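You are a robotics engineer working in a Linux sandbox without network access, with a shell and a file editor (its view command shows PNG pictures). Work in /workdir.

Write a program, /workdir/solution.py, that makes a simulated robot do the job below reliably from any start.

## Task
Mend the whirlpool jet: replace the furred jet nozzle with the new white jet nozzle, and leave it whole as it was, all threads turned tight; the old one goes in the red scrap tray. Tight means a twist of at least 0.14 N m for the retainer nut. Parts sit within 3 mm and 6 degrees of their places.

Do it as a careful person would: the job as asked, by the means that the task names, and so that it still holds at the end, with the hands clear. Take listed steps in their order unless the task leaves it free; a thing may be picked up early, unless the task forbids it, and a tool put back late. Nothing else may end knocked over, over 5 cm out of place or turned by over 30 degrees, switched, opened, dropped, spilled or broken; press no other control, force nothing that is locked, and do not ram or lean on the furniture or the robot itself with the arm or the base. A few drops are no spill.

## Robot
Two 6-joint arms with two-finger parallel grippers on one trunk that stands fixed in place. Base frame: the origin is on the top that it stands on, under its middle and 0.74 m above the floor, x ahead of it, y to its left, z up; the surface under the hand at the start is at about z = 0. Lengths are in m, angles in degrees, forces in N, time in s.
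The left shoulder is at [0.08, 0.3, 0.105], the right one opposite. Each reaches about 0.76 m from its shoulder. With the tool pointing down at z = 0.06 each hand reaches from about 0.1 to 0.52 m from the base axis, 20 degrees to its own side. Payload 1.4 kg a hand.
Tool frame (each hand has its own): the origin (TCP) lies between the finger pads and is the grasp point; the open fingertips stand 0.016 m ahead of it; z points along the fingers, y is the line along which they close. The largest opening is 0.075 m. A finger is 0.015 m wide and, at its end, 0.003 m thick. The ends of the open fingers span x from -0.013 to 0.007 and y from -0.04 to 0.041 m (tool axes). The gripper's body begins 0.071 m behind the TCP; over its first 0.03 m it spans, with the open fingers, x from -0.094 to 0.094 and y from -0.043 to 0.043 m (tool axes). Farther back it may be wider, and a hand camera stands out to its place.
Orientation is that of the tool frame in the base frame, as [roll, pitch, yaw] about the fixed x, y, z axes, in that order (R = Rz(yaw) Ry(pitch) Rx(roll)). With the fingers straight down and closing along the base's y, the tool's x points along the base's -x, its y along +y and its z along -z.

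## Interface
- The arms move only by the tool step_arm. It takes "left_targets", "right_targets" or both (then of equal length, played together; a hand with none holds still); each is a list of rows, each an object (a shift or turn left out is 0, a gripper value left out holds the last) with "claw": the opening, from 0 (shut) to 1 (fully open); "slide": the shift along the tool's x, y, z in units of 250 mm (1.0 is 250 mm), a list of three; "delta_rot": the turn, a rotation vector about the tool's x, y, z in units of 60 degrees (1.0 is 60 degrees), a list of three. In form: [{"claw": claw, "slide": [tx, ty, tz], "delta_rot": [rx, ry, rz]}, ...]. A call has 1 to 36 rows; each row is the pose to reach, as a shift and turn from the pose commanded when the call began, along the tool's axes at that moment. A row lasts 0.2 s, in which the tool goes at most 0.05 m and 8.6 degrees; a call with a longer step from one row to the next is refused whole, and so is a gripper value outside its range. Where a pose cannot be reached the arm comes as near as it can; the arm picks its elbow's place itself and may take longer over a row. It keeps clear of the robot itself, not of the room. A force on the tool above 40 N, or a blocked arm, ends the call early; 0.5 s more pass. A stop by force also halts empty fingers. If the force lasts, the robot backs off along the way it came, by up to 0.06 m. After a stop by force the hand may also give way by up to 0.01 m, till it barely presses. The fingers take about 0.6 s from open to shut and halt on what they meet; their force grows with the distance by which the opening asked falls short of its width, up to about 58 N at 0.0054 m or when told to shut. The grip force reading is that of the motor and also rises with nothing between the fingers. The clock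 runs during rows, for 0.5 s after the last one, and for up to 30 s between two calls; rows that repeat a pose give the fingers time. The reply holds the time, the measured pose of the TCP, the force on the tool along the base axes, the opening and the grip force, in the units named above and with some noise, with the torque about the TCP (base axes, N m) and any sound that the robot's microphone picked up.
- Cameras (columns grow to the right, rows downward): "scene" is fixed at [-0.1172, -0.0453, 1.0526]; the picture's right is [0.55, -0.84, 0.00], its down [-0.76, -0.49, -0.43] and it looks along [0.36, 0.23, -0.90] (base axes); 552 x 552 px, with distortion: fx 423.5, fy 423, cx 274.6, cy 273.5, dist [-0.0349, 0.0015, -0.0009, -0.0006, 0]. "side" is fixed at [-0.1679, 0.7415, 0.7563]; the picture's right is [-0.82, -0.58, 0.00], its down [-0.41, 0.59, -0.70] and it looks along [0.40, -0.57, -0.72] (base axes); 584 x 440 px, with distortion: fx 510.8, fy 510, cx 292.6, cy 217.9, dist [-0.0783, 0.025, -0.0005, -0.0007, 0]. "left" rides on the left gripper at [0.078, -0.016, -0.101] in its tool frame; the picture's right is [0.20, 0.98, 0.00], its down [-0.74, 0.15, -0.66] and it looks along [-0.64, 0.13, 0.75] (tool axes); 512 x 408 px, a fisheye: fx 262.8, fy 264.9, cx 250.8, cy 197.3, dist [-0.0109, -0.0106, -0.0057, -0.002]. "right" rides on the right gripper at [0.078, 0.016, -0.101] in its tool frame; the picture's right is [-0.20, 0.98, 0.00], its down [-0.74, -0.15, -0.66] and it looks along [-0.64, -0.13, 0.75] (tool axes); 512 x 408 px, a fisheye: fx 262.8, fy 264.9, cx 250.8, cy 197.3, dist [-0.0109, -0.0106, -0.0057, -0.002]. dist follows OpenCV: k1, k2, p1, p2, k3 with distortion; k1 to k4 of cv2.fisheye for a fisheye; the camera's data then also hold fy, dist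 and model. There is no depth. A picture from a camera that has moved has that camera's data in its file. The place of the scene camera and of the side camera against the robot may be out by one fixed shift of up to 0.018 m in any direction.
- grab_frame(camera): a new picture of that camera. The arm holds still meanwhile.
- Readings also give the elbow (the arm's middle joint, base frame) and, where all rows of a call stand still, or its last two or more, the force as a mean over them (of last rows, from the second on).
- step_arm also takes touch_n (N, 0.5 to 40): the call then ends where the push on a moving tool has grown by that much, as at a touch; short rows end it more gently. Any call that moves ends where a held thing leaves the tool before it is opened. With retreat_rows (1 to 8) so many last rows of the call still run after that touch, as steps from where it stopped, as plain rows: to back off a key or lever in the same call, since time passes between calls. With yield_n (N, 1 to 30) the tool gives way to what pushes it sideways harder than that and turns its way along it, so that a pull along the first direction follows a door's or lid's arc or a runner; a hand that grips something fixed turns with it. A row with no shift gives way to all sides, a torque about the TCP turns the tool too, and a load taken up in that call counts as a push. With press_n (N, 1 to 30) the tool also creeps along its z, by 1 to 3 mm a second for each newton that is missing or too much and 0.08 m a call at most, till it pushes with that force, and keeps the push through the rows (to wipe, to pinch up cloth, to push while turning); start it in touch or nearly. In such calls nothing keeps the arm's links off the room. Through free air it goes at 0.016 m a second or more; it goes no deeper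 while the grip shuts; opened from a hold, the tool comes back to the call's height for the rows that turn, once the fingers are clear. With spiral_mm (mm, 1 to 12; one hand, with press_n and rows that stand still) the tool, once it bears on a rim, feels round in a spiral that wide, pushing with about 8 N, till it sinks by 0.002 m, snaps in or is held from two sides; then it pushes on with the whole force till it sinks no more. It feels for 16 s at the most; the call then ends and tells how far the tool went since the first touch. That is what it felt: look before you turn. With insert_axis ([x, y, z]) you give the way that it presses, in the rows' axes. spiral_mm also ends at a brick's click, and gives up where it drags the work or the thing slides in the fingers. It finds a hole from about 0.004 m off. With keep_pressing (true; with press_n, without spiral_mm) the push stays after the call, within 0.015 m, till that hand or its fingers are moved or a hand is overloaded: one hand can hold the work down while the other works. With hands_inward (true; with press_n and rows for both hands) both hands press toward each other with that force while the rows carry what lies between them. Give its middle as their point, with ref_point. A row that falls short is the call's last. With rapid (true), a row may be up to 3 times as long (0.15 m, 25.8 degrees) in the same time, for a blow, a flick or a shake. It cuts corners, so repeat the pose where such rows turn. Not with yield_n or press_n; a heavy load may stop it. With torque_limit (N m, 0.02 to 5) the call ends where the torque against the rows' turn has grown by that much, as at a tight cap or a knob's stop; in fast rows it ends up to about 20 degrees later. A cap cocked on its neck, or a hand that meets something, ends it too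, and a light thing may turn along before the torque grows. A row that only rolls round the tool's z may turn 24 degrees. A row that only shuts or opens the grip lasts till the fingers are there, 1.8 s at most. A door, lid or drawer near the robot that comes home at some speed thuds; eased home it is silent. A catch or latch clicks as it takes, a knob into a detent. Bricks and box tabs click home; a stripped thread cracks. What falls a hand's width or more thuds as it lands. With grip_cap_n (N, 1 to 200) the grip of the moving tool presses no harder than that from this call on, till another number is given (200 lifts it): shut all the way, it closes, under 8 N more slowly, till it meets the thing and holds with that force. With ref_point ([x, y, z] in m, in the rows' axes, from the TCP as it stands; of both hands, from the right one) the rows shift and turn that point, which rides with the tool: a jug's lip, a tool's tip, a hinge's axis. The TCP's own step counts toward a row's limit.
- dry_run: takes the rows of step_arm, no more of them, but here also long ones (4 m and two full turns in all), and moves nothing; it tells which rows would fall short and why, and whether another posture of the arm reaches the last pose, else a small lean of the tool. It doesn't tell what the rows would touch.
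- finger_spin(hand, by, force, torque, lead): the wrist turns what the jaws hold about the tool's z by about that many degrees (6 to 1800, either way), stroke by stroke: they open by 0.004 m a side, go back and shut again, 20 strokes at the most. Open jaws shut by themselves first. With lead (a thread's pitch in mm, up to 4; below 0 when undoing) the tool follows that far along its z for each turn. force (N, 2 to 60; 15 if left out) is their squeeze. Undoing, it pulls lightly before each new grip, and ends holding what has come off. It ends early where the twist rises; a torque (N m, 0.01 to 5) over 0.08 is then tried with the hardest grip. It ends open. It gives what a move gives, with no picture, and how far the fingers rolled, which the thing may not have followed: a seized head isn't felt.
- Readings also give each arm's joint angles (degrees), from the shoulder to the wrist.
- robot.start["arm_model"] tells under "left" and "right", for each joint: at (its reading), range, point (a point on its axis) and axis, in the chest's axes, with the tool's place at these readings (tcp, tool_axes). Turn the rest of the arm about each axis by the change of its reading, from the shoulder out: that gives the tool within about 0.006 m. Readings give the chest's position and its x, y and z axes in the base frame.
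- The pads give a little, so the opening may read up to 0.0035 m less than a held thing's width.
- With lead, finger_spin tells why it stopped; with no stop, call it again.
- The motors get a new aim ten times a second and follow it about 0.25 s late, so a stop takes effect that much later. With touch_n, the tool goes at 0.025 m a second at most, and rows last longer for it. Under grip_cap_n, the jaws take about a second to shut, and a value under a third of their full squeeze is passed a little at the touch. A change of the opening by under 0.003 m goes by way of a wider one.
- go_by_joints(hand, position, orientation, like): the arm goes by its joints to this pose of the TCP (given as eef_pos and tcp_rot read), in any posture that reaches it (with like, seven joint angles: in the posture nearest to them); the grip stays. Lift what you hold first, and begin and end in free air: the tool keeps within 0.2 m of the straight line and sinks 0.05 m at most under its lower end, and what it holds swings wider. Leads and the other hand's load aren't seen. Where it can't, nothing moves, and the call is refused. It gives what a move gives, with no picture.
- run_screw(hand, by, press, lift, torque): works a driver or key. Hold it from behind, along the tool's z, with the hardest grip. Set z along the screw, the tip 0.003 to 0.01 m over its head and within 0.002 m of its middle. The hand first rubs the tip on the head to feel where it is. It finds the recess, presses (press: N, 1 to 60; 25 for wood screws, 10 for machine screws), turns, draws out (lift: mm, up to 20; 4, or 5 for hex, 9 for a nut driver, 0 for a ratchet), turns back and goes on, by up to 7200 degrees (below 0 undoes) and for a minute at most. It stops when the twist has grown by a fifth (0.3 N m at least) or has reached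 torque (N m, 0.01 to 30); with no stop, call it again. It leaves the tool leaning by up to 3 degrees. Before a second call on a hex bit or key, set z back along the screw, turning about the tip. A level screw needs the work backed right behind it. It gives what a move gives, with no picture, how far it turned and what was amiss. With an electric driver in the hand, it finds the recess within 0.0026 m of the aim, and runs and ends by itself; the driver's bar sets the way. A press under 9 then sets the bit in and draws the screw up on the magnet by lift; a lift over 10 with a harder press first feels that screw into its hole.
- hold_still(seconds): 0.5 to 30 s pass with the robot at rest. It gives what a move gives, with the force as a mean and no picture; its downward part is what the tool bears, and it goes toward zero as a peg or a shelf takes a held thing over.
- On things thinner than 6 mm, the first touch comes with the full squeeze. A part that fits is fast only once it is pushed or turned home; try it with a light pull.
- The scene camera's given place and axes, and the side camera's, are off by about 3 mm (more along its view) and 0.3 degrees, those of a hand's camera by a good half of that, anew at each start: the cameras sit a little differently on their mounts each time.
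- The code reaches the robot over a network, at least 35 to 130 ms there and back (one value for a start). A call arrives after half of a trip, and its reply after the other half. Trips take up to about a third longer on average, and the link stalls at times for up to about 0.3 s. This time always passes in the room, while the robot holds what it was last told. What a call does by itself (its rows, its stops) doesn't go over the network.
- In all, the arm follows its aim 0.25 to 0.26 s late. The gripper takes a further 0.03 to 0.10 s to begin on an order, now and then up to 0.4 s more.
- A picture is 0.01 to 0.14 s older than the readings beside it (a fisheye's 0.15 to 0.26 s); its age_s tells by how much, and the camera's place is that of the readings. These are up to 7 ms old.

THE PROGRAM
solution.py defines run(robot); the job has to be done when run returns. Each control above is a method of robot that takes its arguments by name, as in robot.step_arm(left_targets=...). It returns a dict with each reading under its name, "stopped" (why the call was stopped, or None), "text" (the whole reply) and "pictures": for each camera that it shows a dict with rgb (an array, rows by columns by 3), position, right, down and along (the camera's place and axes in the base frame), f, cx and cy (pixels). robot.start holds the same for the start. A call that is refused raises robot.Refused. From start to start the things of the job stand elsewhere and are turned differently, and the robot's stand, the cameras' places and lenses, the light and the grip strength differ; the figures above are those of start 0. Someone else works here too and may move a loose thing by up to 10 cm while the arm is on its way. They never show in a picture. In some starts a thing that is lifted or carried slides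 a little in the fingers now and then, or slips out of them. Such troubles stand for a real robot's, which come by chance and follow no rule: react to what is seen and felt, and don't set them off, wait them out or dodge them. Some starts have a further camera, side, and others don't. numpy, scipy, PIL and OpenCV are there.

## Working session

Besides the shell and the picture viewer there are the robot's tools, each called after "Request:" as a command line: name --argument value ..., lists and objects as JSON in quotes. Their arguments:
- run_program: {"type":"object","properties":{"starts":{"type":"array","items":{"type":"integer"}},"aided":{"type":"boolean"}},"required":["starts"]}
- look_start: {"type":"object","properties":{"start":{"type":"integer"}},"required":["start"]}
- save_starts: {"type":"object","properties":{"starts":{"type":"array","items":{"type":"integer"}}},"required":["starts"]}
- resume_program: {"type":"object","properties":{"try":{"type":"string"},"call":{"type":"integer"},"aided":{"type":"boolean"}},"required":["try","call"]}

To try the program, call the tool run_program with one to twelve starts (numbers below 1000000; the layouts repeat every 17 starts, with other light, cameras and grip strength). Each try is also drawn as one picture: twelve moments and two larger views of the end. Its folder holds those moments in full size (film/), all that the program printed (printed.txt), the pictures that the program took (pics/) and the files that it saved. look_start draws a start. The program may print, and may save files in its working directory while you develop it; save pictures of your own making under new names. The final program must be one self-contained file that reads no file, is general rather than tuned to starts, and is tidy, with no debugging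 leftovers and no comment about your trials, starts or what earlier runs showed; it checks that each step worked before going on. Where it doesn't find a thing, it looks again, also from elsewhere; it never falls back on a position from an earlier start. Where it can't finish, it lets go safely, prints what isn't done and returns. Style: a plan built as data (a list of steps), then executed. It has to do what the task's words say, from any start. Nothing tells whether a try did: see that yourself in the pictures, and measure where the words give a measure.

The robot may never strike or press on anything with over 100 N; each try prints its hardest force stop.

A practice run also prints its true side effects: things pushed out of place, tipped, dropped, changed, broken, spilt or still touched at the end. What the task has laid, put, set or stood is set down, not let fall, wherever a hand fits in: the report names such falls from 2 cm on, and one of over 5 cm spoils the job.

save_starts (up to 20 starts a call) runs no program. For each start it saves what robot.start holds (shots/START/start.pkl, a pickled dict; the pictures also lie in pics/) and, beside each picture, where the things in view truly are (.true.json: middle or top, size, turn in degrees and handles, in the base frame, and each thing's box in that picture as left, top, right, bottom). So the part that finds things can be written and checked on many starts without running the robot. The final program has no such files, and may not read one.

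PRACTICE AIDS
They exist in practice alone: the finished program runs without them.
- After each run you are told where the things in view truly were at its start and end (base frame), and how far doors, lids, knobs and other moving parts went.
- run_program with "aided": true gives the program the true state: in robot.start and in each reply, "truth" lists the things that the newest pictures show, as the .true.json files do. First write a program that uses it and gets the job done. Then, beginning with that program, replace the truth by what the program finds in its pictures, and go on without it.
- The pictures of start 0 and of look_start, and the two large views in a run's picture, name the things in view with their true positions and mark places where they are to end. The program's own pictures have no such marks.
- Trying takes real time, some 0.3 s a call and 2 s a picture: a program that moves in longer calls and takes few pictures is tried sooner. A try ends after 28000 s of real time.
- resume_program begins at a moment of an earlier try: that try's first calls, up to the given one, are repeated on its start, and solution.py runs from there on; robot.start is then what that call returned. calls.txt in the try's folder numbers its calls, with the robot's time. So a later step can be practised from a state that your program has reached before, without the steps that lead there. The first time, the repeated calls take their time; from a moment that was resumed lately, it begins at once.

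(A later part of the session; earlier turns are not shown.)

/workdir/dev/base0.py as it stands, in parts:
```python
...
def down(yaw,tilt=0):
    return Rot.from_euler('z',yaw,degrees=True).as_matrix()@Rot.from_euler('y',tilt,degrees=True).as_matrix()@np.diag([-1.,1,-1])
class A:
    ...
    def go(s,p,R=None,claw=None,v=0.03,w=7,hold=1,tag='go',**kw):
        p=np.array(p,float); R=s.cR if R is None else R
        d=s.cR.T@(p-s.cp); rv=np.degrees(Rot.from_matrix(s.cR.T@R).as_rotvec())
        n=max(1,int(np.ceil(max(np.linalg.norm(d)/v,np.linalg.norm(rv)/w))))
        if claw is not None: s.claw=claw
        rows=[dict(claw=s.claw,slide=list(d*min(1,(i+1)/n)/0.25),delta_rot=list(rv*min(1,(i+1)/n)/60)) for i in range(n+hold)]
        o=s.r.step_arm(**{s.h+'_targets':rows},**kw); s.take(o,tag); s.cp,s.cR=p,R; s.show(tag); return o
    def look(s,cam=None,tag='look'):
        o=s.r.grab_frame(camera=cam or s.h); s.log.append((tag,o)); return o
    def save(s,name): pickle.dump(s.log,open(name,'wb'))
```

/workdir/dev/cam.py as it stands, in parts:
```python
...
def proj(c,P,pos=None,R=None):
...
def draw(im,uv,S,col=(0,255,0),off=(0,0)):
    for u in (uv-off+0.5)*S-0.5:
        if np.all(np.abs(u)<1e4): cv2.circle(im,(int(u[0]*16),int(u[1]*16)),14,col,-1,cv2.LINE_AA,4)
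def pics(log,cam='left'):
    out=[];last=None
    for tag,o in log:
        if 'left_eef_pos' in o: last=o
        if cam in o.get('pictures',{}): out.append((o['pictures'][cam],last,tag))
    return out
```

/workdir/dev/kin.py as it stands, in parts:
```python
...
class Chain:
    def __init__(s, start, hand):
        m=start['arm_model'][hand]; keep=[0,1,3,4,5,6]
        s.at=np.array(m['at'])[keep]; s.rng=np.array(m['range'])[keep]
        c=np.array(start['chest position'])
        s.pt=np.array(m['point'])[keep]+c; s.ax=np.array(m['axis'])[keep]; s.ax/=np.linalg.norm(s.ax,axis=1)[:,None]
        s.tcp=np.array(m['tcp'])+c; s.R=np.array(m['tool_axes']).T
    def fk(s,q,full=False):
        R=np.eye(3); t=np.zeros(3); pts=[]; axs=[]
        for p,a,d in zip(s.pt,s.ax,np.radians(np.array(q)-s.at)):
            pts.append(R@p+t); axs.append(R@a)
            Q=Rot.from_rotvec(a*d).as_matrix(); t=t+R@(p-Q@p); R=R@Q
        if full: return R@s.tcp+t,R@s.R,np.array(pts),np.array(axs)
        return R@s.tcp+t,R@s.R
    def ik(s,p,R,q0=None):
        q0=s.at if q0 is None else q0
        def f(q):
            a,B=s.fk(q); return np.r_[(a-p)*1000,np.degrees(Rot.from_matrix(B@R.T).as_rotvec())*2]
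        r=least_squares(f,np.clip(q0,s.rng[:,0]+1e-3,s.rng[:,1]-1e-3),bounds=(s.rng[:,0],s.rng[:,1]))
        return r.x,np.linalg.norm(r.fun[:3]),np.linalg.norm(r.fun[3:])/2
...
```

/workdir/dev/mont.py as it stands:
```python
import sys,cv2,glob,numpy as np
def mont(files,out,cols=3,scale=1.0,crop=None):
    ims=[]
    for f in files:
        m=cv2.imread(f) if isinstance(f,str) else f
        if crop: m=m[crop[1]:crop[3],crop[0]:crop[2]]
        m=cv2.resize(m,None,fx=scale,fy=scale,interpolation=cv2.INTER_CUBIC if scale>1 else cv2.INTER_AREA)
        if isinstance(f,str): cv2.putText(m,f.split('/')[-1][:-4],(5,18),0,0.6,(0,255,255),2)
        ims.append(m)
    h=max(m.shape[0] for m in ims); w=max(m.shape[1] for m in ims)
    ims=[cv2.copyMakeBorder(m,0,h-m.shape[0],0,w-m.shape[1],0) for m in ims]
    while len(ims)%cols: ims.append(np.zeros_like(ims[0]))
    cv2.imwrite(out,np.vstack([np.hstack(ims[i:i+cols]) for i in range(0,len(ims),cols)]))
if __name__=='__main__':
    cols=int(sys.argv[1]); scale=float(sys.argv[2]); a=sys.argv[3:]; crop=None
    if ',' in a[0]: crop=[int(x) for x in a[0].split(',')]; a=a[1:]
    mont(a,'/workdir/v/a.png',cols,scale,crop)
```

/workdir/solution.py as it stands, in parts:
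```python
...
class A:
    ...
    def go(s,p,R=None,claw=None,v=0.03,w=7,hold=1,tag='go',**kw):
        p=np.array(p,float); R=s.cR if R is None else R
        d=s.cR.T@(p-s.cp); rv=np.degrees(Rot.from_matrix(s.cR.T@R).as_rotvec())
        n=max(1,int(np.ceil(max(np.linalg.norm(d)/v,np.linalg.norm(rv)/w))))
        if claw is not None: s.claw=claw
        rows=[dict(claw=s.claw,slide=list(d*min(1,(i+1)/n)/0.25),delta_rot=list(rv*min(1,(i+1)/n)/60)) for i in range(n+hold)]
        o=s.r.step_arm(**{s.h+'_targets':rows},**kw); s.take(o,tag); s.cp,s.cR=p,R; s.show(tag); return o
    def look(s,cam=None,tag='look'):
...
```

View /workdir/v/a.png

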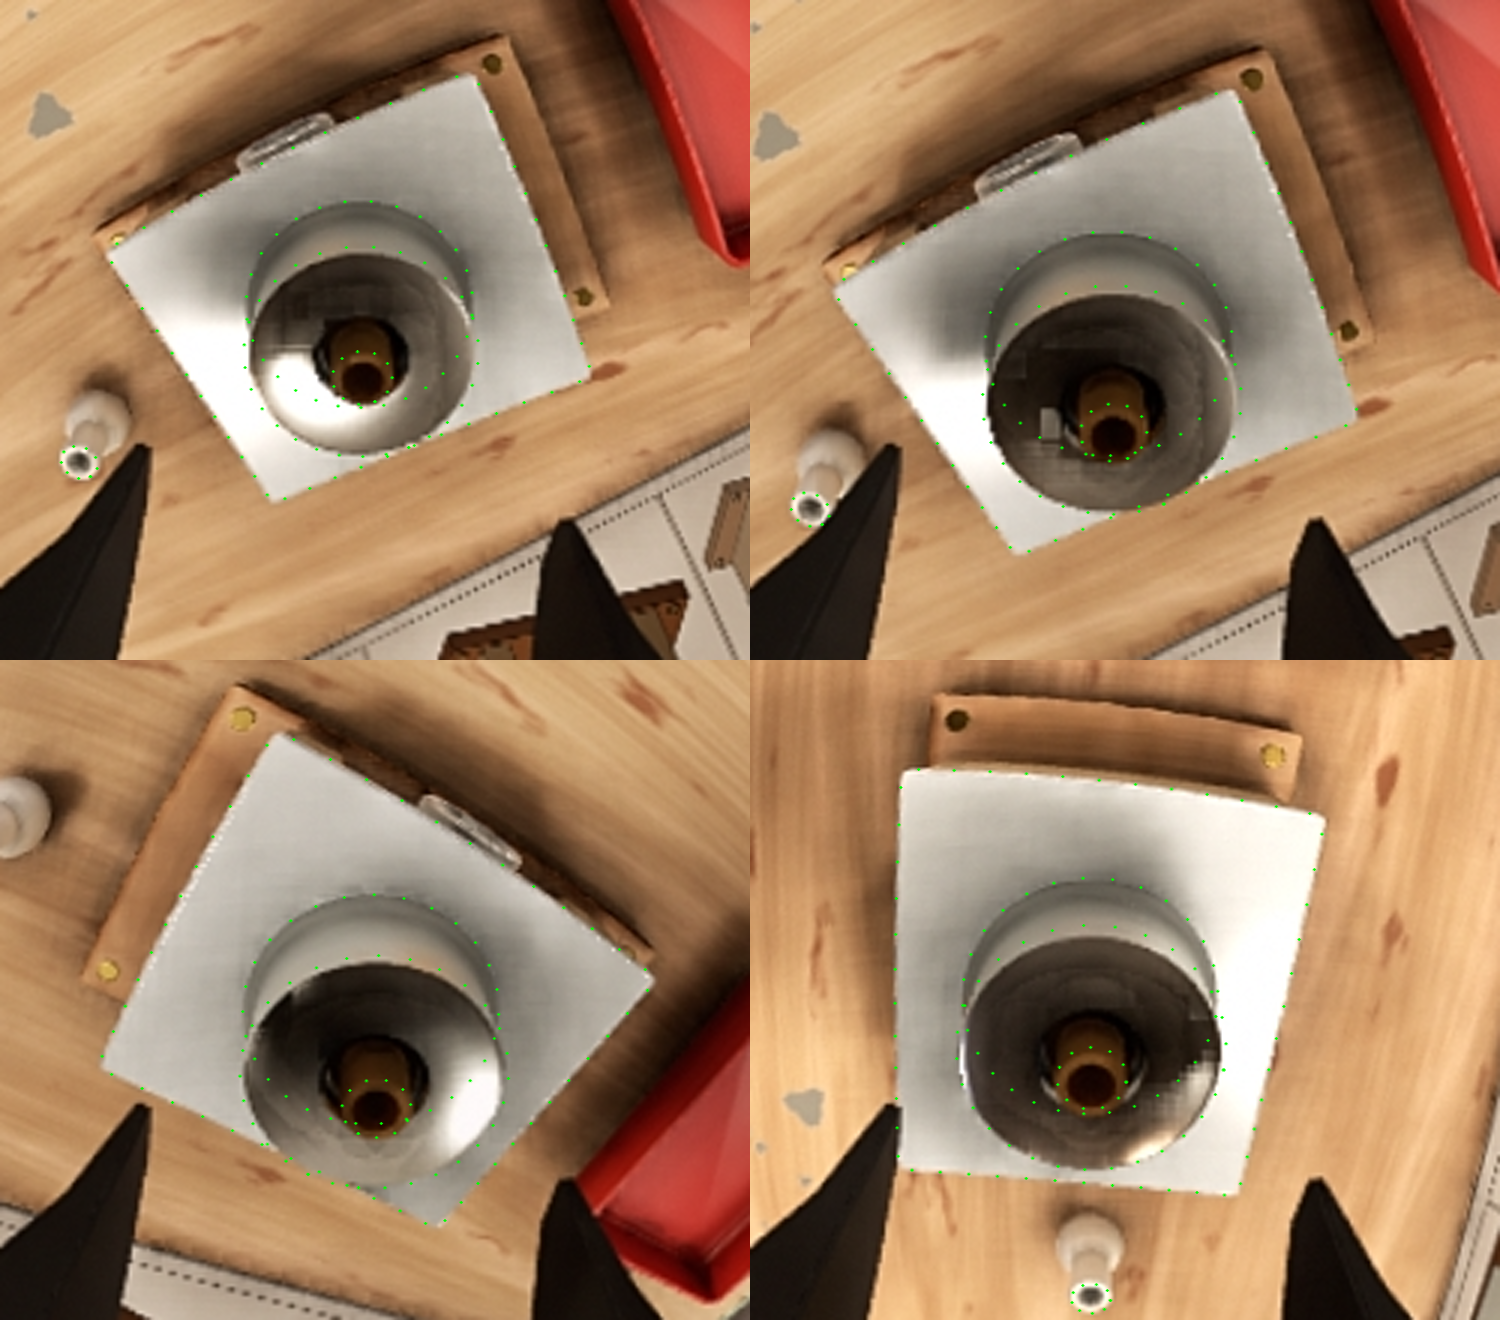

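```bash
cd /workdir/dev && sed -n '1,/^def down/p' kin.py | sed '$d' > chain.py && cat > e2.py <<'EOF'
def run(robot):
    a=A(robot); ch=Chain(robot.start,'left')
    a.show=lambda t:None
    rec=[]
    def J(q,tag,look=False,hold=1):
        p,R=ch.fk(q); a.go(p,R,tag=tag,hold=hold)
        qm=ch.ik(a.p,a.R,q)[0]; rec.append((tag,q.copy(),qm,a.o['left_force'],a.o['left_torque'],a.o['left_joint angles']))
        print(tag,(q-q0).round(1),(qm-q).round(2),a.o['left_force'],a.o['left_torque'])
        if look: a.look(tag=tag)
    a.go([a.p[0]-0.05,a.p[1],0.16])
    q0=ch.ik(np.array([0.27,0.143,0.15]),down(-36))[0]
    J(q0,'c')
    for j in range(6):
        for d in [4,0,-4,0]:
            q=q0.copy(); q[j]+=d*(1 if j<3 else 2); J(q,'j%d'%j,look=(d==0))
    for k in range(3): J(q0,'still',hold=5)
    for k in range(1,9):
        J(q0-0.3*k*np.array([1,1,1,1,1,1]),'creep',look=k%2==0)
    for k in range(7,-1,-1):
        J(q0-0.3*k*np.array([1,1,1,1,1,1]),'creep',look=k%2==0)
    a.save('log.pkl'); pickle.dump(rec,open('rec.pkl','wb'))
EOF
cat base0.py chain.py e2.py > ../solution.py
```

```text
(no output)
```

Request:
run_program --starts '[3]' --aided false

```text
start 3: the program ran to its end; ended at 53 s after 65 calls; force stops 0; side effects: none; picture: runs/003_start3/film.png
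truly, at the start (base frame, m): white jet nozzle middle [0.293, 0.019, 0.018], turned -87.0 degrees; retainer nut middle [0.28, 0.137, 0.074], turned -90.0 degrees; chrome trim ring middle [0.28, 0.137, 0.073], turned -90.0 degrees; furred jet nozzle middle [0.28, 0.137, 0.083], turned -90.0 degrees; jet scrap top [0.265, 0.294, 0.004], turned -87.0 degrees; white mosaic tile middle [0.358, -0.238, 0.006], turned -87.0 degrees; green mosaic tile middle [0.438, -0.238, 0.006], turned -88.0 degrees; green mosaic tile middle [0.278, -0.238, 0.006], turned -95.0 degrees; red scrap tray middle [0.265, 0.294, 0.013], turned -87.0 degrees; blue mosaic tile middle [0.358, -0.153, 0.006], turned -86.0 degrees; blue mosaic tile middle [0.438, -0.153, 0.006], turned -92.0 degrees; drain leaflet middle [0.594, -0.393, 0.133], turned -90.0 degrees; jet leaflet middle [0.53, 0.126, 0.133], turned -80.0 degrees; white mosaic tile middle [0.278, -0.153, 0.006], turned -93.0 degrees; drain cover middle [0.41, -0.483, 0.004], turned -90.0 degrees; spacer block middle [0.195, -0.253, 0.007], turned 0.0 degrees
truly, at the end (base frame, m): white jet nozzle middle [0.293, 0.019, 0.018], turned -87.0 degrees; retainer nut middle [0.28, 0.137, 0.074], turned -90.0 degrees; chrome trim ring middle [0.28, 0.137, 0.073], turned -90.0 degrees; furred jet nozzle middle [0.28, 0.137, 0.083], turned -90.0 degrees; jet scrap top [0.265, 0.294, 0.004], turned -87.0 degrees; white mosaic tile middle [0.358, -0.238, 0.006], turned -87.0 degrees; green mosaic tile middle [0.438, -0.238, 0.006], turned -88.0 degrees; green mosaic tile middle [0.278, -0.238, 0.006], turned -95.0 degrees; blue mosaic tile middle [0.358, -0.153, 0.006], turned -86.0 degrees; blue mosaic tile middle [0.438, -0.153,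 0.006], turned -92.0 degrees; drain leaflet middle [0.594, -0.393, 0.133], turned -90.0 degrees; red scrap tray middle [0.265, 0.294, 0.013], turned -87.0 degrees; white mosaic tile middle [0.278, -0.153, 0.006], turned -93.0 degrees; drain cover middle [0.41, -0.483, 0.004], turned -90.0 degrees; spacer block middle [0.195, -0.253, 0.007], turned 0.0 degrees; spacer block middle [0.195, -0.353, 0.007], turned 0.0 degrees
5 [0. 0. 0. 0. 0. 8.] [ 0.02 -0.23 -0.61 -1.66 -0.56 -0.79] [2.7, -0.1, 1.9] [-0.07, -0.01, -0.04]
j5 [0. 0. 0. 0. 0. 0.] [-0.06 -0.32 -0.41 -1.79 -0.64  0.74] [0.4, 0.0, 1.1] [-0.04, 0.02, 0.04]
j5 [ 0.  0.  0.  0.  0. -8.] [-0.04 -0.16 -0.56 -1.72 -0.58  0.87] [0.4, 0.0, 2.0] [-0.06, 0.02, 0.03]
j5 [0. 0. 0. 0. 0. 0.] [ 0.09 -0.26 -0.51 -1.74 -0.5  -0.61] [1.4, -0.7, 1.6] [-0.13, 0.0, -0.11]
still [0. 0. 0. 0. 0. 0.] [ 0.09 -0.19 -0.54 -1.67 -0.49 -0.31] [1.5, 0.0, 2.2] [-0.1, 0.02, -0.06]
still [0. 0. 0. 0. 0. 0.] [ 0.1  -0.21 -0.5  -1.69 -0.49 -0.3 ] [0.2, 0.0, 2.0] [-0.1, 0.05, -0.11]
still [0. 0. 0. 0. 0. 0.] [ 0.1  -0.24 -0.44 -1.72 -0.49 -0.3 ] [1.9, 0.5, 1.5] [-0.05, 0.05, -0.06]
creep [-0.3 -0.3 -0.3 -0.3 -0.3 -0.3] [ 0.23  0.09 -0.19 -1.4  -0.28  0.03] [0.9, -0.1, 0.3] [-0.01, 0.0, -0.01]
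creep [-0.6 -0.6 -0.6 -0.6 -0.6 -0.6] [ 0.47  0.32  0.14 -1.17  0.01  0.27] [2.2, -2.5, 0.4] [0.02, 0.06, 0.03]
creep [-0.9 -0.9 -0.9 -0.9 -0.9 -0.9] [ 0.69  0.66  0.38 -0.84  0.21  0.49] [0.6, -1.0, -1.4] [0.03, 0.05, 0.02]
creep [-1.2 -1.2 -1.2 -1.2 -1.2 -1.2] [ 0.71  0.97  0.64 -0.71  0.51  0.71] [-1.7, -0.1, -3.1] [0.07, 0.06, 0.08]
creep [-1.5 -1.5 -1.5 -1.5 -1.5 -1.5] [ 0.48  0.91  0.96 -1.07  0.5   0.88] [0.4, -1.8, -2.1] [0.09, -0.01, 0.05]
creep [-1.8 -1.8 -1.8 -1.8 -1.8 -1.8] [ 0.6   0.97  1.31 -1.27  0.76  0.7 ] [-0.1, -1.3, -3.6] [0.08, 0.01, 0.08]
creep [-2.1 -2.1 -2.1 -2.1 -2.1 -2.1] [ 0.48  0.99  1.43 -1.21  0.65  0.88] [-1.6, -1.1, -3.3] [0.13, 0.0, 0.04]
creep [-2.4 -2.4 -2.4 -2.4 -2.4 -2.4] [ 0.44  1.27  1.02 -1.05  0.68  0.65] [0.1, -2.0, -2.8] [0.12, -0.01, 0.03]
creep [-2.1 -2.1 -2.1 -2.1 -2.1 -2.1] [ 0.19  0.87  0.78 -1.62  0.38  0.4 ] [2.1, -1.7, -1.3] [0.08, 0.03, 0.03]
creep [-1.8 -1.8 -1.8 -1.8 -1.8 -1.8] [ 0.06  0.58  0.47 -1.92  0.19  0.17] [0.1, -0.8, -0.9] [0.0, -0.05, 0.01]
creep [-1.5 -1.5 -1.5 -1.5 -1.5 -1.5] [-0.21  0.24  0.24 -2.25 -0.12 -0.2 ] [1.2, -0.4, -0.1] [0.02, -0.03, -0.02]
creep [-1.2 -1.2 -1.2 -1.2 -1.2 -1.2] [-0.16 -0.02 -0.09 -2.06 -0.3  -0.46] [-0.4, 1.1, -1.2] [-0.06, -0.05, -0.07]
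creep [-0.9 -0.9 -0.9 -0.9 -0.9 -0.9] [-0.3  -0.31 -0.38 -2.3  -0.57 -0.4 ] [0.4, 0.4, 1.1] [-0.05, 0.0, -0.06]
creep [-0.6 -0.6 -0.6 -0.6 -0.6 -0.6] [-0.2  -0.59 -0.65 -2.14 -0.64 -0.5 ] [1.0, 1.8, 1.1] [-0.07, 0.0, -0.08]
creep [-0.3 -0.3 -0.3 -0.3 -0.3 -0.3] [-0.44 -0.67 -1.03 -1.9  -0.81 -0.43] [0.9, 1.2, 2.7] [-0.11, -0.02, -0.07]
creep [0. 0. 0. 0. 0. 0.] [-0.36 -0.69 -0.92 -1.98 -0.69 -0.56] [0.2, 1.7, 2.7] [-0.1, 0.01, -0.05]
```

```bash
ls /workdir/runs
```

```text
002_start3
003_start3
```

```bash
cd /workdir/dev; head -24 ../runs/003_start3/printed.txt | cut -c1-110; cat > pf.py <<'EOF'
from cam import *
from scipy.optimize import least_squares
from scipy.ndimage import map_coordinates
def camR(c): 
    R=np.array([c['right'],c['down'],c['along']]).T; return Rot.from_matrix(R).as_matrix()
def pose(c,x): return c['position']+x[:3]*1e-3, Rot.from_rotvec(np.radians(x[3:6])).as_matrix()@camR(c)
def plate(J,g=(50,55.85),n=30):
    a,b=g[0]*1e-3,g[1]*1e-3; C=np.array([[-a,-b],[a,-b],[a,b],[-a,b],[-a,-b]]); t=np.linspace(0.04,0.96,n)[:,None]
    P=np.vstack([C[i]*(1-t)+C[i+1]*t for i in range(4)]); N=np.repeat([[0,-1,0],[1,0,0],[0,1,0],[-1,0,0]],n,0)
    return np.c_[P,np.full(len(P),0.056)]+[J[0],J[1],0],N
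def fit(c,J,x=None):
    x=np.zeros(6) if x is None else x
    rgb=c['rgb'].astype(float); W=cv2.GaussianBlur(rgb[...,2]-0.75*rgb[...,0],(0,0),0.8); P,N=plate(J)
    for w in [16,8,5,3,3]:
        uv=proj(c,P,*pose(c,x)); T=proj(c,P+np.cross([0,0,1],N)*1e-4,*pose(c,x))-uv
        n=np.c_[T[:,1],-T[:,0]]; n/=np.linalg.norm(n,axis=1)[:,None]; n*=np.sign(np.sum(n*(proj(c,P+N*1e-4,*pose(c,x))-uv),1))[:,None]
        s=np.arange(-w,w+.01,0.125); X=uv[:,None]+n[:,None]*s[None,:,None]
        g=-np.gradient(map_coordinates(W,[X[...,1],X[...,0]],order=3,mode='nearest'),axis=1)*8; q=uv+n*s[g.argmax(1)][:,None]; ok=g.max(1)>8
        r=least_squares(lambda x:np.r_[np.sum((proj(c,P,*pose(c,x))-q)*n,1)[ok],x/[30,30,30,20,20,20]],x,loss='cauchy',f_scale=w/8); x=r.x
    return x,np.mean(abs(r.fun)<0.5)*ok.mean()
EOF
python3 -c "
from pf import *; from kin import Chain
np.set_printoptions(precision=2)
log=pickle.load(open('../runs/003_start3/log.pkl','rb')); ch=Chain(log[0][1],'left')
V=pics(log)[1:]
M=[]
for c,o,tag in V:
    R=Rot.from_euler('xyz',o['left_tcp_rot'],degrees=True).as_matrix(); p=np.array(o['left_eef_pos'])
    M.append(np.r_[R.T@(c['position']-p)*1000,np.degrees(Rot.from_matrix(R.T@camR(c)).as_rotvec())])
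M=np.array(M); print(M.mean(0),M.std(0)); t=M.mean(0)[:3]/1000; Rc=Rot.from_rotvec(np.radians(M.mean(0)[3:])).as_matrix()
for c,o,tag in V:
    x,qual=fit(c,[.28,.137]); pc,R=pose(c,x); Rt=R@Rc.T; pt=pc-Rt@t
    R0=camR(c)@Rc.T; p0=c['position']-R0@t
    q=ch.ik(pt,Rt)[0]; q0=ch.ik(p0,R0)[0]
    print(tag,'dq',q-q0,'dp',(pt-p0)*1000,'rot',x[3:],round(qual,2))
"
```

```text
c [0. 0. 0. 0. 0. 0.] [ 0.04  0.23 -0.28  0.44 -0.8  -0.26] [3.3, -2.7, 1.7] [-0.04, 0.05, -0.05]
j0 [4. 0. 0. 0. 0. 0.] [-0.21  0.16 -0.2   0.44 -0.7  -0.31] [0.1, 0.9, 0.5] [-0.06, 0.06, -0.08]
j0 [0. 0. 0. 0. 0. 0.] [ 0.86  0.19 -0.19  0.29 -0.5  -0.14] [1.7, -1.4, 1.8] [-0.03, 0.12, -0.08]
j0 [-4.  0.  0.  0.  0.  0.] [ 0.55  0.31 -0.25  0.24 -0.4  -0.05] [2.4, -3.0, 1.8] [-0.02, 0.07, -0.07]
j0 [0. 0. 0. 0. 0. 0.] [-0.14  0.25 -0.23  0.28 -0.5  -0.14] [3.7, -0.4, 2.7] [-0.02, 0.09, -0.03]
j1 [0. 4. 0. 0. 0. 0.] [-0.12 -1.02 -0.14  0.16 -0.43 -0.13] [-0.1, -0.4, 1.8] [-0.01, 0.04, 0.0]
j1 [0. 0. 0. 0. 0. 0.] [-0.17  1.3  -0.21  0.2  -0.51 -0.17] [4.2, -1.6, 0.9] [-0.02, 0.06, -0.03]
j1 [ 0. -4.  0.  0.  0.  0.] [-0.19  0.69 -0.19  0.1  -0.57 -0.19] [3.6, -0.5, 1.8] [-0.05, 0.03, -0.04]
j1 [0. 0. 0. 0. 0. 0.] [-0.19 -0.59 -0.11 -0.   -0.49 -0.19] [-1.1, 1.4, 1.5] [-0.04, 0.06, 0.01]
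j2 [0. 0. 4. 0. 0. 0.] [-0.21 -0.61 -0.79  0.1  -0.42 -0.21] [-1.1, -0.1, 2.5] [-0.01, 0.02, -0.01]
j2 [0. 0. 0. 0. 0. 0.] [-0.23 -0.51  0.62  0.09 -0.5  -0.13] [-5.6, 3.7, -3.8] [-0.04, -0.02, 0.02]
j2 [ 0.  0. -4.  0.  0.  0.] [-0.17 -0.51  0.71 -0.01 -0.57 -0.17] [-5.4, 3.4, -4.0] [-0.05, 0.02, -0.01]
j2 [0. 0. 0. 0. 0. 0.] [ 0.02 -0.47 -1.1   0.07 -0.49 -0.08] [0.3, 0.5, 2.7] [-0.08, 0.0, -0.03]
j3 [0. 0. 0. 8. 0. 0.] [-0.03 -0.37 -0.92 -2.62 -0.33 -0.23] [1.3, 0.6, 2.4] [-0.05, -0.06, -0.03]
j3 [0. 0. 0. 0. 0. 0.] [-0.02 -0.31 -0.76 -0.63 -0.48 -0.12] [-1.9, 2.3, -0.5] [-0.04, 0.07, -0.02]
j3 [ 0.  0.  0. -8.  0.  0.] [ 0.13 -0.3  -0.73 -0.68 -0.59  0.02] [0.8, 1.1, 2.7] [-0.03, 0.08, 0.0]
j3 [0. 0. 0. 0. 0. 0.] [ 0.04 -0.2  -0.78 -1.92 -0.47 -0.06] [-0.2, 0.8, 0.3] [-0.09, -0.01, -0.03]
j4 [0. 0. 0. 0. 8. 0.] [-0.02 -0.22 -0.69 -1.93 -1.07 -0.12] [2.3, -1.5, 2.2] [-0.07, 0.02, -0.07]
j4 [0. 0. 0. 0. 0. 0.] [ 0.02 -0.27 -0.65 -1.77  1.13 -0.08] [2.0, -1.0, 2.2] [0.06, -0.05, -0.02]
j4 [ 0.  0.  0.  0. -8.  0.] [ 0.02 -0.16 -0.6  -1.61  1.02 -0.08] [0.5, -0.8, 1.9] [0.06, -0.05, -0.03]
j4 [0. 0. 0. 0. 0. 0.] [-0.06 -0.21 -0.6  -1.7  -1.08 -0.16] [0.1, -0.9, 1.4] [-0.1, 0.03, 0.01]
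j5 [0. 0. 0. 0. 0. 8.] [ 0.02 -0.23 -0.61 -1.66 -0.56 -0.79] [2.7, -0.1, 1.9] [-0.07, -0.01, -0.04]
j5 [0. 0. 0. 0. 0. 0.] [-0.06 -0.32 -0.41 -1.79 -0.64  0.74] [0.4, 0.0, 1.1] [-0.04, 0.02, 0.04]
j5 [ 0.  0.  0.  0.  0. -8.] [-0.04 -0.16 -0.56 -1.72 -0.58  0.87] [0.4, 0.0, 2.0] [-0.06, 0.02, 0.03]
[  78.16  -16.59 -100.61  -34.33  -27.97   74.67] [0.18 0.17 0.19 0.06 0.07 0.06]
j0 dq [ 1.31 -0.29 -0.24 -0.03  2.44  0.26] dp [1.21 0.2  2.14] rot [ 1.58 -1.95 -1.05] 0.94
j0 dq [ 1.08 -0.37 -0.1  -0.21  2.53  0.41] dp [2.06 1.09 1.85] rot [ 1.61 -2.07 -0.67] 0.91
j1 dq [ 1.15 -0.03 -0.08 -0.27  2.58  0.41] dp [2.28 0.64 0.25] rot [ 1.84 -1.86 -0.78] 0.9
j1 dq [ 1.07 -0.49  0.   -0.28  2.45  0.3 ] dp [1.81 1.12 1.96] rot [ 1.49 -2.09 -0.72] 0.92
j2 dq [ 1.18 -0.38 -0.08 -0.22  2.5   0.37] dp [1.74 0.7  1.8 ] rot [ 1.58 -2.05 -0.81] 0.92
j2 dq [ 0.98 -0.47 -0.05 -0.26  2.48  0.31] dp [2.18 1.4  2.1 ] rot [ 1.5  -2.11 -0.58] 0.94
j3 dq [ 1.01 -0.53  0.05  0.13  2.49  0.3 ] dp [0.43 2.53 2.24] rot [ 1.76 -1.77 -0.62] 0.91
j3 dq [ 1.23 -0.55  0.07 -1.    2.66  0.5 ] dp [ 3.71 -0.99  1.75] rot [ 1.19 -2.78 -0.57] 0.94
j4 dq [ 1.2  -0.65  0.19 -0.47  3.26  0.4 ] dp [2.75 2.22 2.28] rot [ 2.   -2.71 -0.63] 0.91
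j4 dq [ 1.19 -0.53  0.12 -0.38  1.95  0.41] dp [ 0.38 -0.66  1.66] rot [ 1.05 -1.79 -0.68] 0.92
j5 dq [ 1.14 -0.29 -0.19 -0.14  2.53  0.89] dp [1.62 0.32 1.94] rot [ 1.59 -2.   -0.13] 0.92
j5 dq [ 1.17 -0.55  0.05 -0.29  2.6  -0.21] dp [1.84 1.34 2.16] rot [ 1.59 -2.21 -1.25] 0.93
creep dq [ 1.3  -0.54  0.1  -0.29  2.58  0.34] dp [1.   0.58 1.92] rot [ 1.59 -2.13 -0.84] 0.91
creep dq [ 1.39 -0.53  0.21 -0.38  2.73  0.37] dp [0.93 0.58 1.4 ] rot [ 1.75 -2.19 -0.87] 0.91
creep dq [ 1.52 -0.58  0.25 -0.33  2.93  0.5 ] dp [0.45 0.62 1.54] rot [ 1.93 -2.24 -0.79] 0.97
creep dq [ 1.62 -0.76  0.51 -0.39  3.07  0.62] dp [-0.45  0.92  1.29] rot [ 2.05 -2.25 -0.66] 0.95
creep dq [ 1.42 -0.84  0.45 -0.54  2.95  0.48] dp [0.57 1.07 1.87] rot [ 1.8  -2.42 -0.59] 0.94
creep dq [ 1.18 -0.9   0.51 -0.77  2.77  0.39] dp [1.6  1.27 1.78] rot [ 1.52 -2.52 -0.48] 0.96
creep dq [ 1.08 -0.82  0.34 -0.57  2.53  0.29] dp [1.47 1.29 2.16] rot [ 1.38 -2.32 -0.54] 0.95
creep dq [ 1.09 -0.71  0.17 -0.46  2.54  0.34] dp [1.71 1.1  2.33] rot [ 1.4  -2.31 -0.57] 0.94
```

```bash
cd /workdir/dev; python3 -c "
from cam import *; from kin import Chain
np.set_printoptions(precision=3)
log=pickle.load(open('../runs/003_start3/log.pkl','rb')); ch=Chain(log[0][1],'left')
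rec=pickle.load(open('../runs/003_start3/rec.pkl','rb'))
E=[];T=[]
for tag,qc,qm,F,M,_ in rec:
    p,R,pts,axs=ch.fk(qm,True); J=np.r_[np.cross(axs,p-pts).T,axs.T]
    E.append(np.radians(qm-qc)); T.append(J.T@np.r_[F,M])
E=np.array(E);T=np.array(T)
for sl in [slice(0,13),slice(14,None),slice(25,28)]:
  for j in range(6):
    if sl.start==25: print(T[sl,j]); continue
    k,b=np.polyfit(E[sl,j],T[sl,j],1); print(j,'k %.1f b %.3f res deg %.2f'%(k,np.degrees(-b/k),np.degrees(np.std(T[sl,j]-k*E[sl,j]-b)/k)))
print([o['text'] for t,o in log if t=='j3'][0][-400:])
print([o['text'] for t,o in log if t=='still'][0])
"
```

```text
0 k 18.3 b 0.098 res deg 0.68
1 k 2.0 b 5.408 res deg 10.91
2 k 100.7 b -0.037 res deg 0.45
3 k -179.5 b 0.175 res deg -0.20
4 k -14.2 b -0.598 res deg -0.57
5 k 12.5 b 0.020 res deg 0.23
0 k 31.1 b 0.165 res deg 0.33
1 k 51.3 b 0.149 res deg 0.20
2 k 32.6 b 0.236 res deg 0.73
3 k 7.2 b -0.449 res deg 2.32
4 k -4.0 b -0.024 res deg -1.65
5 k 8.6 b 0.191 res deg 0.25
[-0.185  0.077 -0.359]
[-0.54  -0.514 -0.309]
[-0.779 -0.488 -0.579]
[-0.26   0.009 -0.235]
[ 0.051 -0.098  0.181]
[-0.095 -0.11  -0.124]
79.4, -0.5, 179.9]
right_force: [-0.1, -0.7, 0.1]
right_torque: [-0.01, 0.02, 0.02]
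right_grip_width: 0.0751
right_finger_force: 0.0
right_joint angles: [0.6, 25.0, 0.0, 73.8, 81.6, 89.4, 0.7]
right_elbow: [0.1955, -0.3004, 0.3438]
left joints allow a turn about the tool's z of: [90.0, -90.0]
chest position: [-0.0001, -0.0001, 0.1049]
chest axes: [[1.0, 0.0, 0.0], [0.0, 1.0, 0.0], [0.0, 0.0, 1.0]]
t: 32.6
left_eef_pos: [0.2762, 0.1364, 0.1517]
left_tcp_rot: [-179.5, 2.4, 143.6]
left_force: [1.5, 0.0, 2.2]
left_mean force: [1.04, -0.12, 1.69]
left_torque: [-0.1, 0.02, -0.06]
left_grip_width: 0.0753
left_finger_force: 0.1
left_joint angles: [36.7, 7.4, 0.0, 90.3, 79.9, 89.5, 0.4]
left_elbow: [0.1006, 0.2706, 0.3666]
right_eef_pos: [0.397, -0.2943, 0.1261]
right_tcp_rot: [179.4, -0.5, 179.9]
right_force: [0.7, 0.5, -0.9]
right_mean force: [-0.2, 0.01, -0.05]
right_torque: [0.0, 0.01, 0.01]
right_grip_width: 0.0751
right_finger_force: 0.1
right_joint angles: [0.6, 25.0, 0.0, 73.8, 81.7, 89.4, 0.7]
right_elbow: [0.1955, -0.3004, 0.3438]
left joints allow a turn about the tool's z of: [120.0, -120.0]
chest position: [-0.0001, -0.0001, 0.1049]
chest axes: [[1.0, 0.0, 0.0], [0.0, 1.0, 0.0], [0.0, 0.0, 1.0]]
```

```bash
cd /workdir/dev; python3 -c "
from pf import *
from mont import mont
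np.set_printoptions(precision=2)
ims=[]
for i in range(17):
    o=pickle.load(open(f'../shots/{i}/start.pkl','rb')); c=o['pictures']['left']
    R=Rot.from_euler('xyz',o['left_tcp_rot'],degrees=True).as_matrix(); p=np.array(o['left_eef_pos'])
    print(i,np.r_[R.T@(c['position']-p)*1000,np.degrees(Rot.from_matrix(R.T@camR(c)).as_rotvec())],o['left_grip_width'],o['left_tcp_rot'])
    if i<12: 
        im=cv2.resize(c['rgb'][125:225,140:360,::-1],None,fx=2,fy=2,interpolation=cv2.INTER_CUBIC)
        draw(im,proj(c,p+np.array([[0,0,0],[0,.0375,0.016],[0,-.0375,0.016]])@R.T),2,(0,0,255),off=(140,125)); ims.append(im)
mont(ims,'../v/a.png',3)
"
```

```text
0 [  78.3   -15.54 -100.53  -34.33  -27.93   74.79] 0.075 [-179.4, 0.5, -179.7]
1 [  78.41  -16.28 -100.56  -34.29  -27.87   74.71] 0.075 [-179.4, -0.2, -179.8]
2 [  78.15  -15.94 -100.75  -34.32  -28.05   74.68] 0.0752 [-179.4, 0.3, -179.7]
3 [  78.43  -16.32 -100.78  -34.33  -27.89   74.67] 0.0753 [-179.3, 0.2, -179.7]
4 [  77.28  -16.69 -100.73  -34.39  -27.91   74.71] 0.0748 [-179.4, -0.3, -179.8]
5 [  77.03  -15.74 -100.35  -34.39  -27.87   74.69] 0.0752 [-179.4, 0.6, -179.7]
6 [  77.91  -16.11 -100.5   -34.38  -28.02   74.76] 0.0748 [-179.4, -0.4, -179.6]
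7 [  78.15  -16.16 -100.71  -34.36  -27.92   74.76] 0.0754 [-179.3, 0.0, -179.8]
8 [  78.4   -16.35 -100.48  -34.41  -27.93   74.66] 0.0751 [-179.3, 0.2, -179.8]
9 [  78.31  -16.11 -100.79  -34.28  -27.88   74.78] 0.0752 [-179.5, -0.2, -179.8]
10 [  77.56  -16.66 -100.56  -34.36  -27.95   74.7 ] 0.0749 [-179.3, -0.4, -179.8]
11 [  77.76  -16.33 -100.87  -34.42  -28.     74.68] 0.075 [-179.3, -0.1, -179.7]
12 [  77.98  -16.02 -100.61  -34.32  -27.99   74.6 ] 0.075 [-179.3, 0.0, -179.7]
13 [  78.53  -16.35 -100.37  -34.4   -28.06   74.86] 0.0748 [-179.3, -0.1, -179.8]
14 [  76.83  -16.2  -100.41  -34.38  -27.87   74.65] 0.0751 [-179.3, -0.3, -179.6]
15 [  78.13  -15.68 -100.61  -34.22  -28.     74.74] 0.0752 [-179.4, -0.1, -179.8]
16 [  76.88  -16.   -100.39  -34.44  -28.01   74.7 ] 0.0752 [-179.2, 0.0, -179.7]
```

View /workdir/v/a.png

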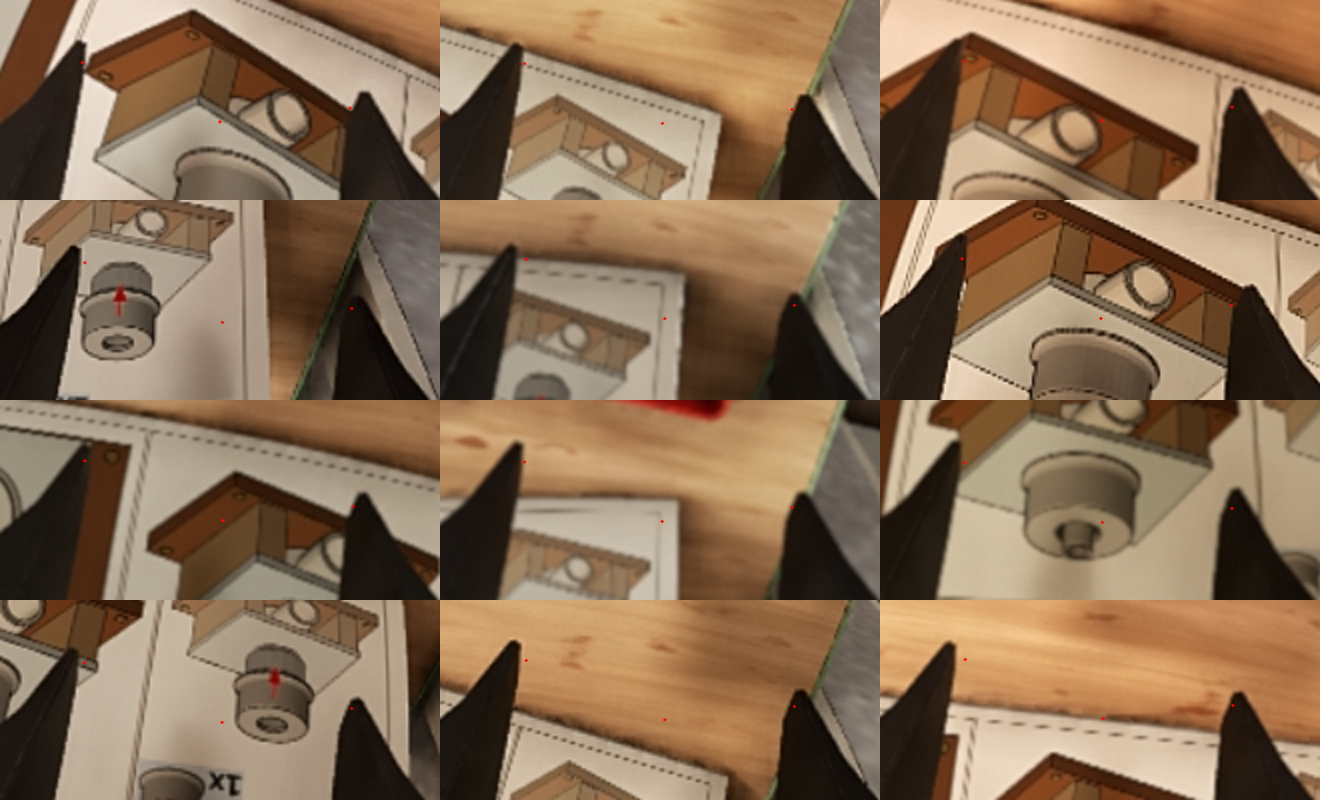

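```bash
cd /workdir/dev && cat > core1.py <<'EOF'
import numpy as np, pickle, cv2, time
from scipy.spatial.transform import Rotation as Rot
from scipy.optimize import least_squares
from scipy.ndimage import map_coordinates
np.set_printoptions(precision=2,suppress=True,linewidth=170)
def rot(v): return cv2.Rodrigues(np.radians(np.asarray(v,float)))[0]
def unrot(R): return np.degrees(Rot.from_matrix(R).as_rotvec())
def down(yaw,lean=0): return rot([0,0,yaw])@rot([0,lean,0])@np.diag([-1.,1,-1])
class Chain:
    def __init__(s, start, hand):
        m=start['arm_model'][hand]; keep=[0,1,3,4,5,6]
        s.at=np.array(m['at'])[keep]; s.rng=np.array(m['range'])[keep]
        c=np.array(start['chest position'])
        s.pt=np.array(m['point'])[keep]+c; s.ax=np.array(m['axis'])[keep]; s.ax/=np.linalg.norm(s.ax,axis=1)[:,None]
        s.tcp=np.array(m['tcp'])+c; s.R=Rot.from_matrix(np.array(m['tool_axes']).T).as_matrix()
    def fk(s,q,full=False):
        R=np.eye(3); t=np.zeros(3); pts=[]; axs=[]
        for p,a,d in zip(s.pt,s.ax,np.array(q)-s.at):
            pts.append(R@p+t); axs.append(R@a)
            Q=rot(a*d); t=t+R@(p-Q@p); R=R@Q
        if full: return R@s.tcp+t,R@s.R,np.array(pts),np.array(axs)
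        return R@s.tcp+t,R@s.R
    def ik(s,p,R,q):
        q=np.array(q,float)
        for _ in range(40):
            a,B,pts,axs=s.fk(q,True); J=np.r_[np.cross(axs,a-pts).T,axs.T]
            e=np.r_[p-a,np.radians(unrot(R@B.T))]
            d=np.degrees(np.linalg.solve(J.T@J+1e-6*np.eye(6),J.T@e)); q+=d/max(1,abs(d).max()/20)
            if abs(d).max()<1e-3: break
        return q
def proj(c,P,pos,R):
    X=(np.atleast_2d(P)-pos)@R; k=c['dist']
    r=np.hypot(X[:,0],X[:,1])+1e-12; th=np.arctan2(r,X[:,2]); t2=th*th
    s=th*(1+t2*(k[0]+t2*(k[1]+t2*(k[2]+t2*k[3]))))/r
    return np.c_[c['f']*X[:,0]*s+c['cx'],c['fy']*X[:,1]*s+c['cy']]
def camR(c): return Rot.from_matrix(np.array([c['right'],c['down'],c['along']]).T).as_matrix()
MT=np.array([0.078,-0.0162,-0.1006]); MR=rot([-34.35,-27.95,74.71])
def plate(J,g=(50,55.85),n=30):
    a,b=g[0]*1e-3,g[1]*1e-3; C=np.array([[-a,-b],[a,-b],[a,b],[-a,b],[-a,-b]]); t=np.linspace(0.04,0.96,n)[:,None]
    P=np.vstack([C[i]*(1-t)+C[i+1]*t for i in range(4)]); N=np.repeat([[0,-1,0],[1,0,0],[0,1,0],[-1,0,0]],n,0)
    return np.c_[P,np.full(len(P),0.056)]+[J[0],J[1],0],N
def fit(c,J,pos,R,ws):
    x=np.zeros(6); pose=lambda x:(pos+x[:3]*1e-3,rot(x[3:])@R)
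    rgb=c['rgb'].astype(float); W=cv2.GaussianBlur(rgb[...,2]-0.75*rgb[...,0],(0,0),0.8); P,N=plate(J)
    for w in ws:
        uv=proj(c,P,*pose(x)); T=proj(c,P+np.cross([0,0,1],N)*1e-4,*pose(x))-uv
        n=np.c_[T[:,1],-T[:,0]]; n/=np.linalg.norm(n,axis=1)[:,None]; n*=np.sign(np.sum(n*(proj(c,P+N*1e-4,*pose(x))-uv),1))[:,None]
        s=np.arange(-w,w+.01,0.125); X=uv[:,None]+n[:,None]*s[None,:,None]
        g=-np.gradient(map_coordinates(W,[X[...,1],X[...,0]],order=3,mode='nearest'),axis=1)*8; q=uv+n*s[g.argmax(1)][:,None]; ok=g.max(1)>8
        r=least_squares(lambda x:np.r_[np.sum((proj(c,P,*pose(x))-q)*n,1)[ok],x/[10,10,10,3,3,3]],x,loss='cauchy',f_scale=w/8); x=r.x
    return *pose(x),np.mean(abs(r.fun)<0.5)*ok.mean()
DB=np.array([0.45,0.8,0.9,0.65,0.8,0.65])
class A:
    def __init__(s,robot,hand='left'):
        s.r=robot; s.h=hand; s.log=[]; s.ch=Chain(robot.start,hand); s.q=s.ch.at; s.take(robot.start,'start'); s.cmd=s.q.copy(); s.claw=1.0; s.dq=np.zeros(6); s.seen=False
    def take(s,o,tag):
        s.o=o; s.log.append((tag,o))
        s.q=s.ch.ik(np.array(o[s.h+'_eef_pos']),Rot.from_euler('xyz',o[s.h+'_tcp_rot'],degrees=True).as_matrix(),s.q)
    def pose(s): return s.ch.fk(s.q+s.dq)
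    def show(s,tag):
        o=s.o;h=s.h; p,R=s.pose()
        ex=[l for l in o['text'].split('\n') if not l.startswith(('t:','left_','right_','chest','left joints'))]
        print(tag,'t',o['t'],'p',(p*1000).round(1),'z',np.degrees(R[:2,2]).round(1),'lag',(s.cmd-s.q).round(1),'F',o.get(h+'_mean force',o[h+'_force']),'T',o[h+'_torque'],'w',o[h+'_grip_width'],o[h+'_finger_force'],o['stopped'] or '',ex or '')
    def play(s,Q,tag='',free=True,hold=1,**kw):
        p0,R0=s.ch.fk(s.cmd); rows=[]; q0=s.q
        for q in list(Q)+[Q[-1]]*hold:
            p,R=s.ch.fk(q); rows.append(dict(claw=s.claw,slide=list(R0.T@(p-p0)/0.25),delta_rot=list(unrot(R0.T@R)/60)))
        s.take(s.r.step_arm(**{s.h+'_targets':rows},**kw),tag); s.cmd=np.array(Q[-1])
        if free:
            lag=np.clip(s.cmd-s.q,-DB,DB); m=s.q-q0
            s.cmd=s.q+np.where(abs(m)>0.25,np.sign(m)*DB,lag)
        if tag: s.show(tag)
    def go(s,p,R,v=0.03,w=6,tag='go',**kw):
        p=np.array(p,float); p0,R0=s.pose(); rv=unrot(R@R0.T)
        n=max(1,int(np.ceil(max(np.linalg.norm(p-p0)/v,np.linalg.norm(rv)/w))))
        q=s.q+s.dq; Q=[]; lead=s.cmd-s.q; total=None
        for i in range(1,n+1):
            q1=s.ch.ik(p0+(p-p0)*i/n,rot(rv*i/n)@R0,q); d=q1-q; q=q1
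            lead=np.clip(d*n/0.25,-1,1)*DB
            Q.append(q-s.dq+lead)
        if abs(Q[-1][3])>87.8: print('LIMIT',Q[-1])
        s.play(Q,tag,**kw)
    def settle(s,p,R,tol=0.0005,n=6,tag='settle'):
        p=np.array(p,float)
        for i in range(n):
            a,B=s.pose(); e=np.linalg.norm(a-p); er=np.linalg.norm(unrot(B@R.T))
            if e<tol and er<0.5: break
            t=s.ch.ik(p,R,s.q+s.dq)-s.dq; d=t-s.q
            s.play([t+np.where(abs(d)>[.06,.08,.08,.15,.15,.25],np.sign(d)*DB*0.85,0)],hold=0)
        print(tag,i,'err %.1f mm %.1f deg'%(np.linalg.norm(s.pose()[0]-p)*1000,np.linalg.norm(unrot(s.pose()[1]@R.T))))
    def look(s,J=None,cam=None,tag='look'):
        o=s.r.grab_frame(camera=cam or s.h); s.log.append((tag,o)); s.truth={t['name']:t for t in o.get('truth',[])}
        if J is None: return
        c=o['pictures'][s.h]; R=camR(c)@MR.T; s.q=s.ch.ik(c['position']-R@MT,R,s.q)
        p,R=s.pose(); pc,Rc,qual=fit(c,J,p+R@MT,R@MR,[5,3,2,2] if s.seen else [18,10,5,3,2,2]); s.seen=True
        Rt=Rc@MR.T; s.dq=s.ch.ik(pc-Rt@MT,Rt,s.q)-s.q; o['fit']=(pc,Rc)
        print(tag,'true',(s.pose()[0]-[J[0],J[1],0])*1000,'z',np.degrees(Rt[:2,2]),'moved',(s.pose()[0]-p)*1000,'dq',s.dq,round(qual,2))
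    def tr(s):
        print('   ',{n:(t.get('centre'),t.get('yaw'),t.get('tilt')) for n,t in s.truth.items() if any(k in n for k in ['nozzle','nut','ring','seat','seal'])})
    def grip(s,claw,n=4,tag='grip',**kw):
        s.claw=claw; s.play([s.cmd],tag,free=False,hold=n,**kw)
    def save(s,name='log.pkl'): pickle.dump(s.log,open(name,'wb'))
EOF
cat > e3.py <<'EOF'
def run(robot):
    a=A(robot)
    J=np.array([t for t in robot.start['truth'] if t['name']=='chrome trim ring'][0]['centre']); J[2]=0
    yaw=np.degrees(np.arctan2(J[1]-0.3,J[0]-0.06)); R=down(yaw); Z=np.array([0,0,1.])
    a.go(a.pose()[0]+[-0.05,0,0.02],a.pose()[1])
    a.go(J+0.15*Z,R); a.look(J)
    a.go(J+0.125*Z,R); a.settle(J+0.125*Z,R); a.look(J); a.settle(J+0.125*Z,R); a.look(J)
    a.go(J+0.081*Z,R,v=0.01); a.look(J); a.settle(J+0.081*Z,R); a.look(J); a.tr()
    a.grip(0.0,grip_cap_n=30); a.look(J); a.tr()
    for z in [0.084,0.087,0.09,0.095,0.10,0.11,0.125,0.145]:
        a.go(J+z*Z,R,v=0.005,free=False,hold=2); a.look(J); a.tr()
    a.look(cam='side')
    a.save()
EOF
cat core1.py e3.py > ../solution.py
```

```text
(no output)
```

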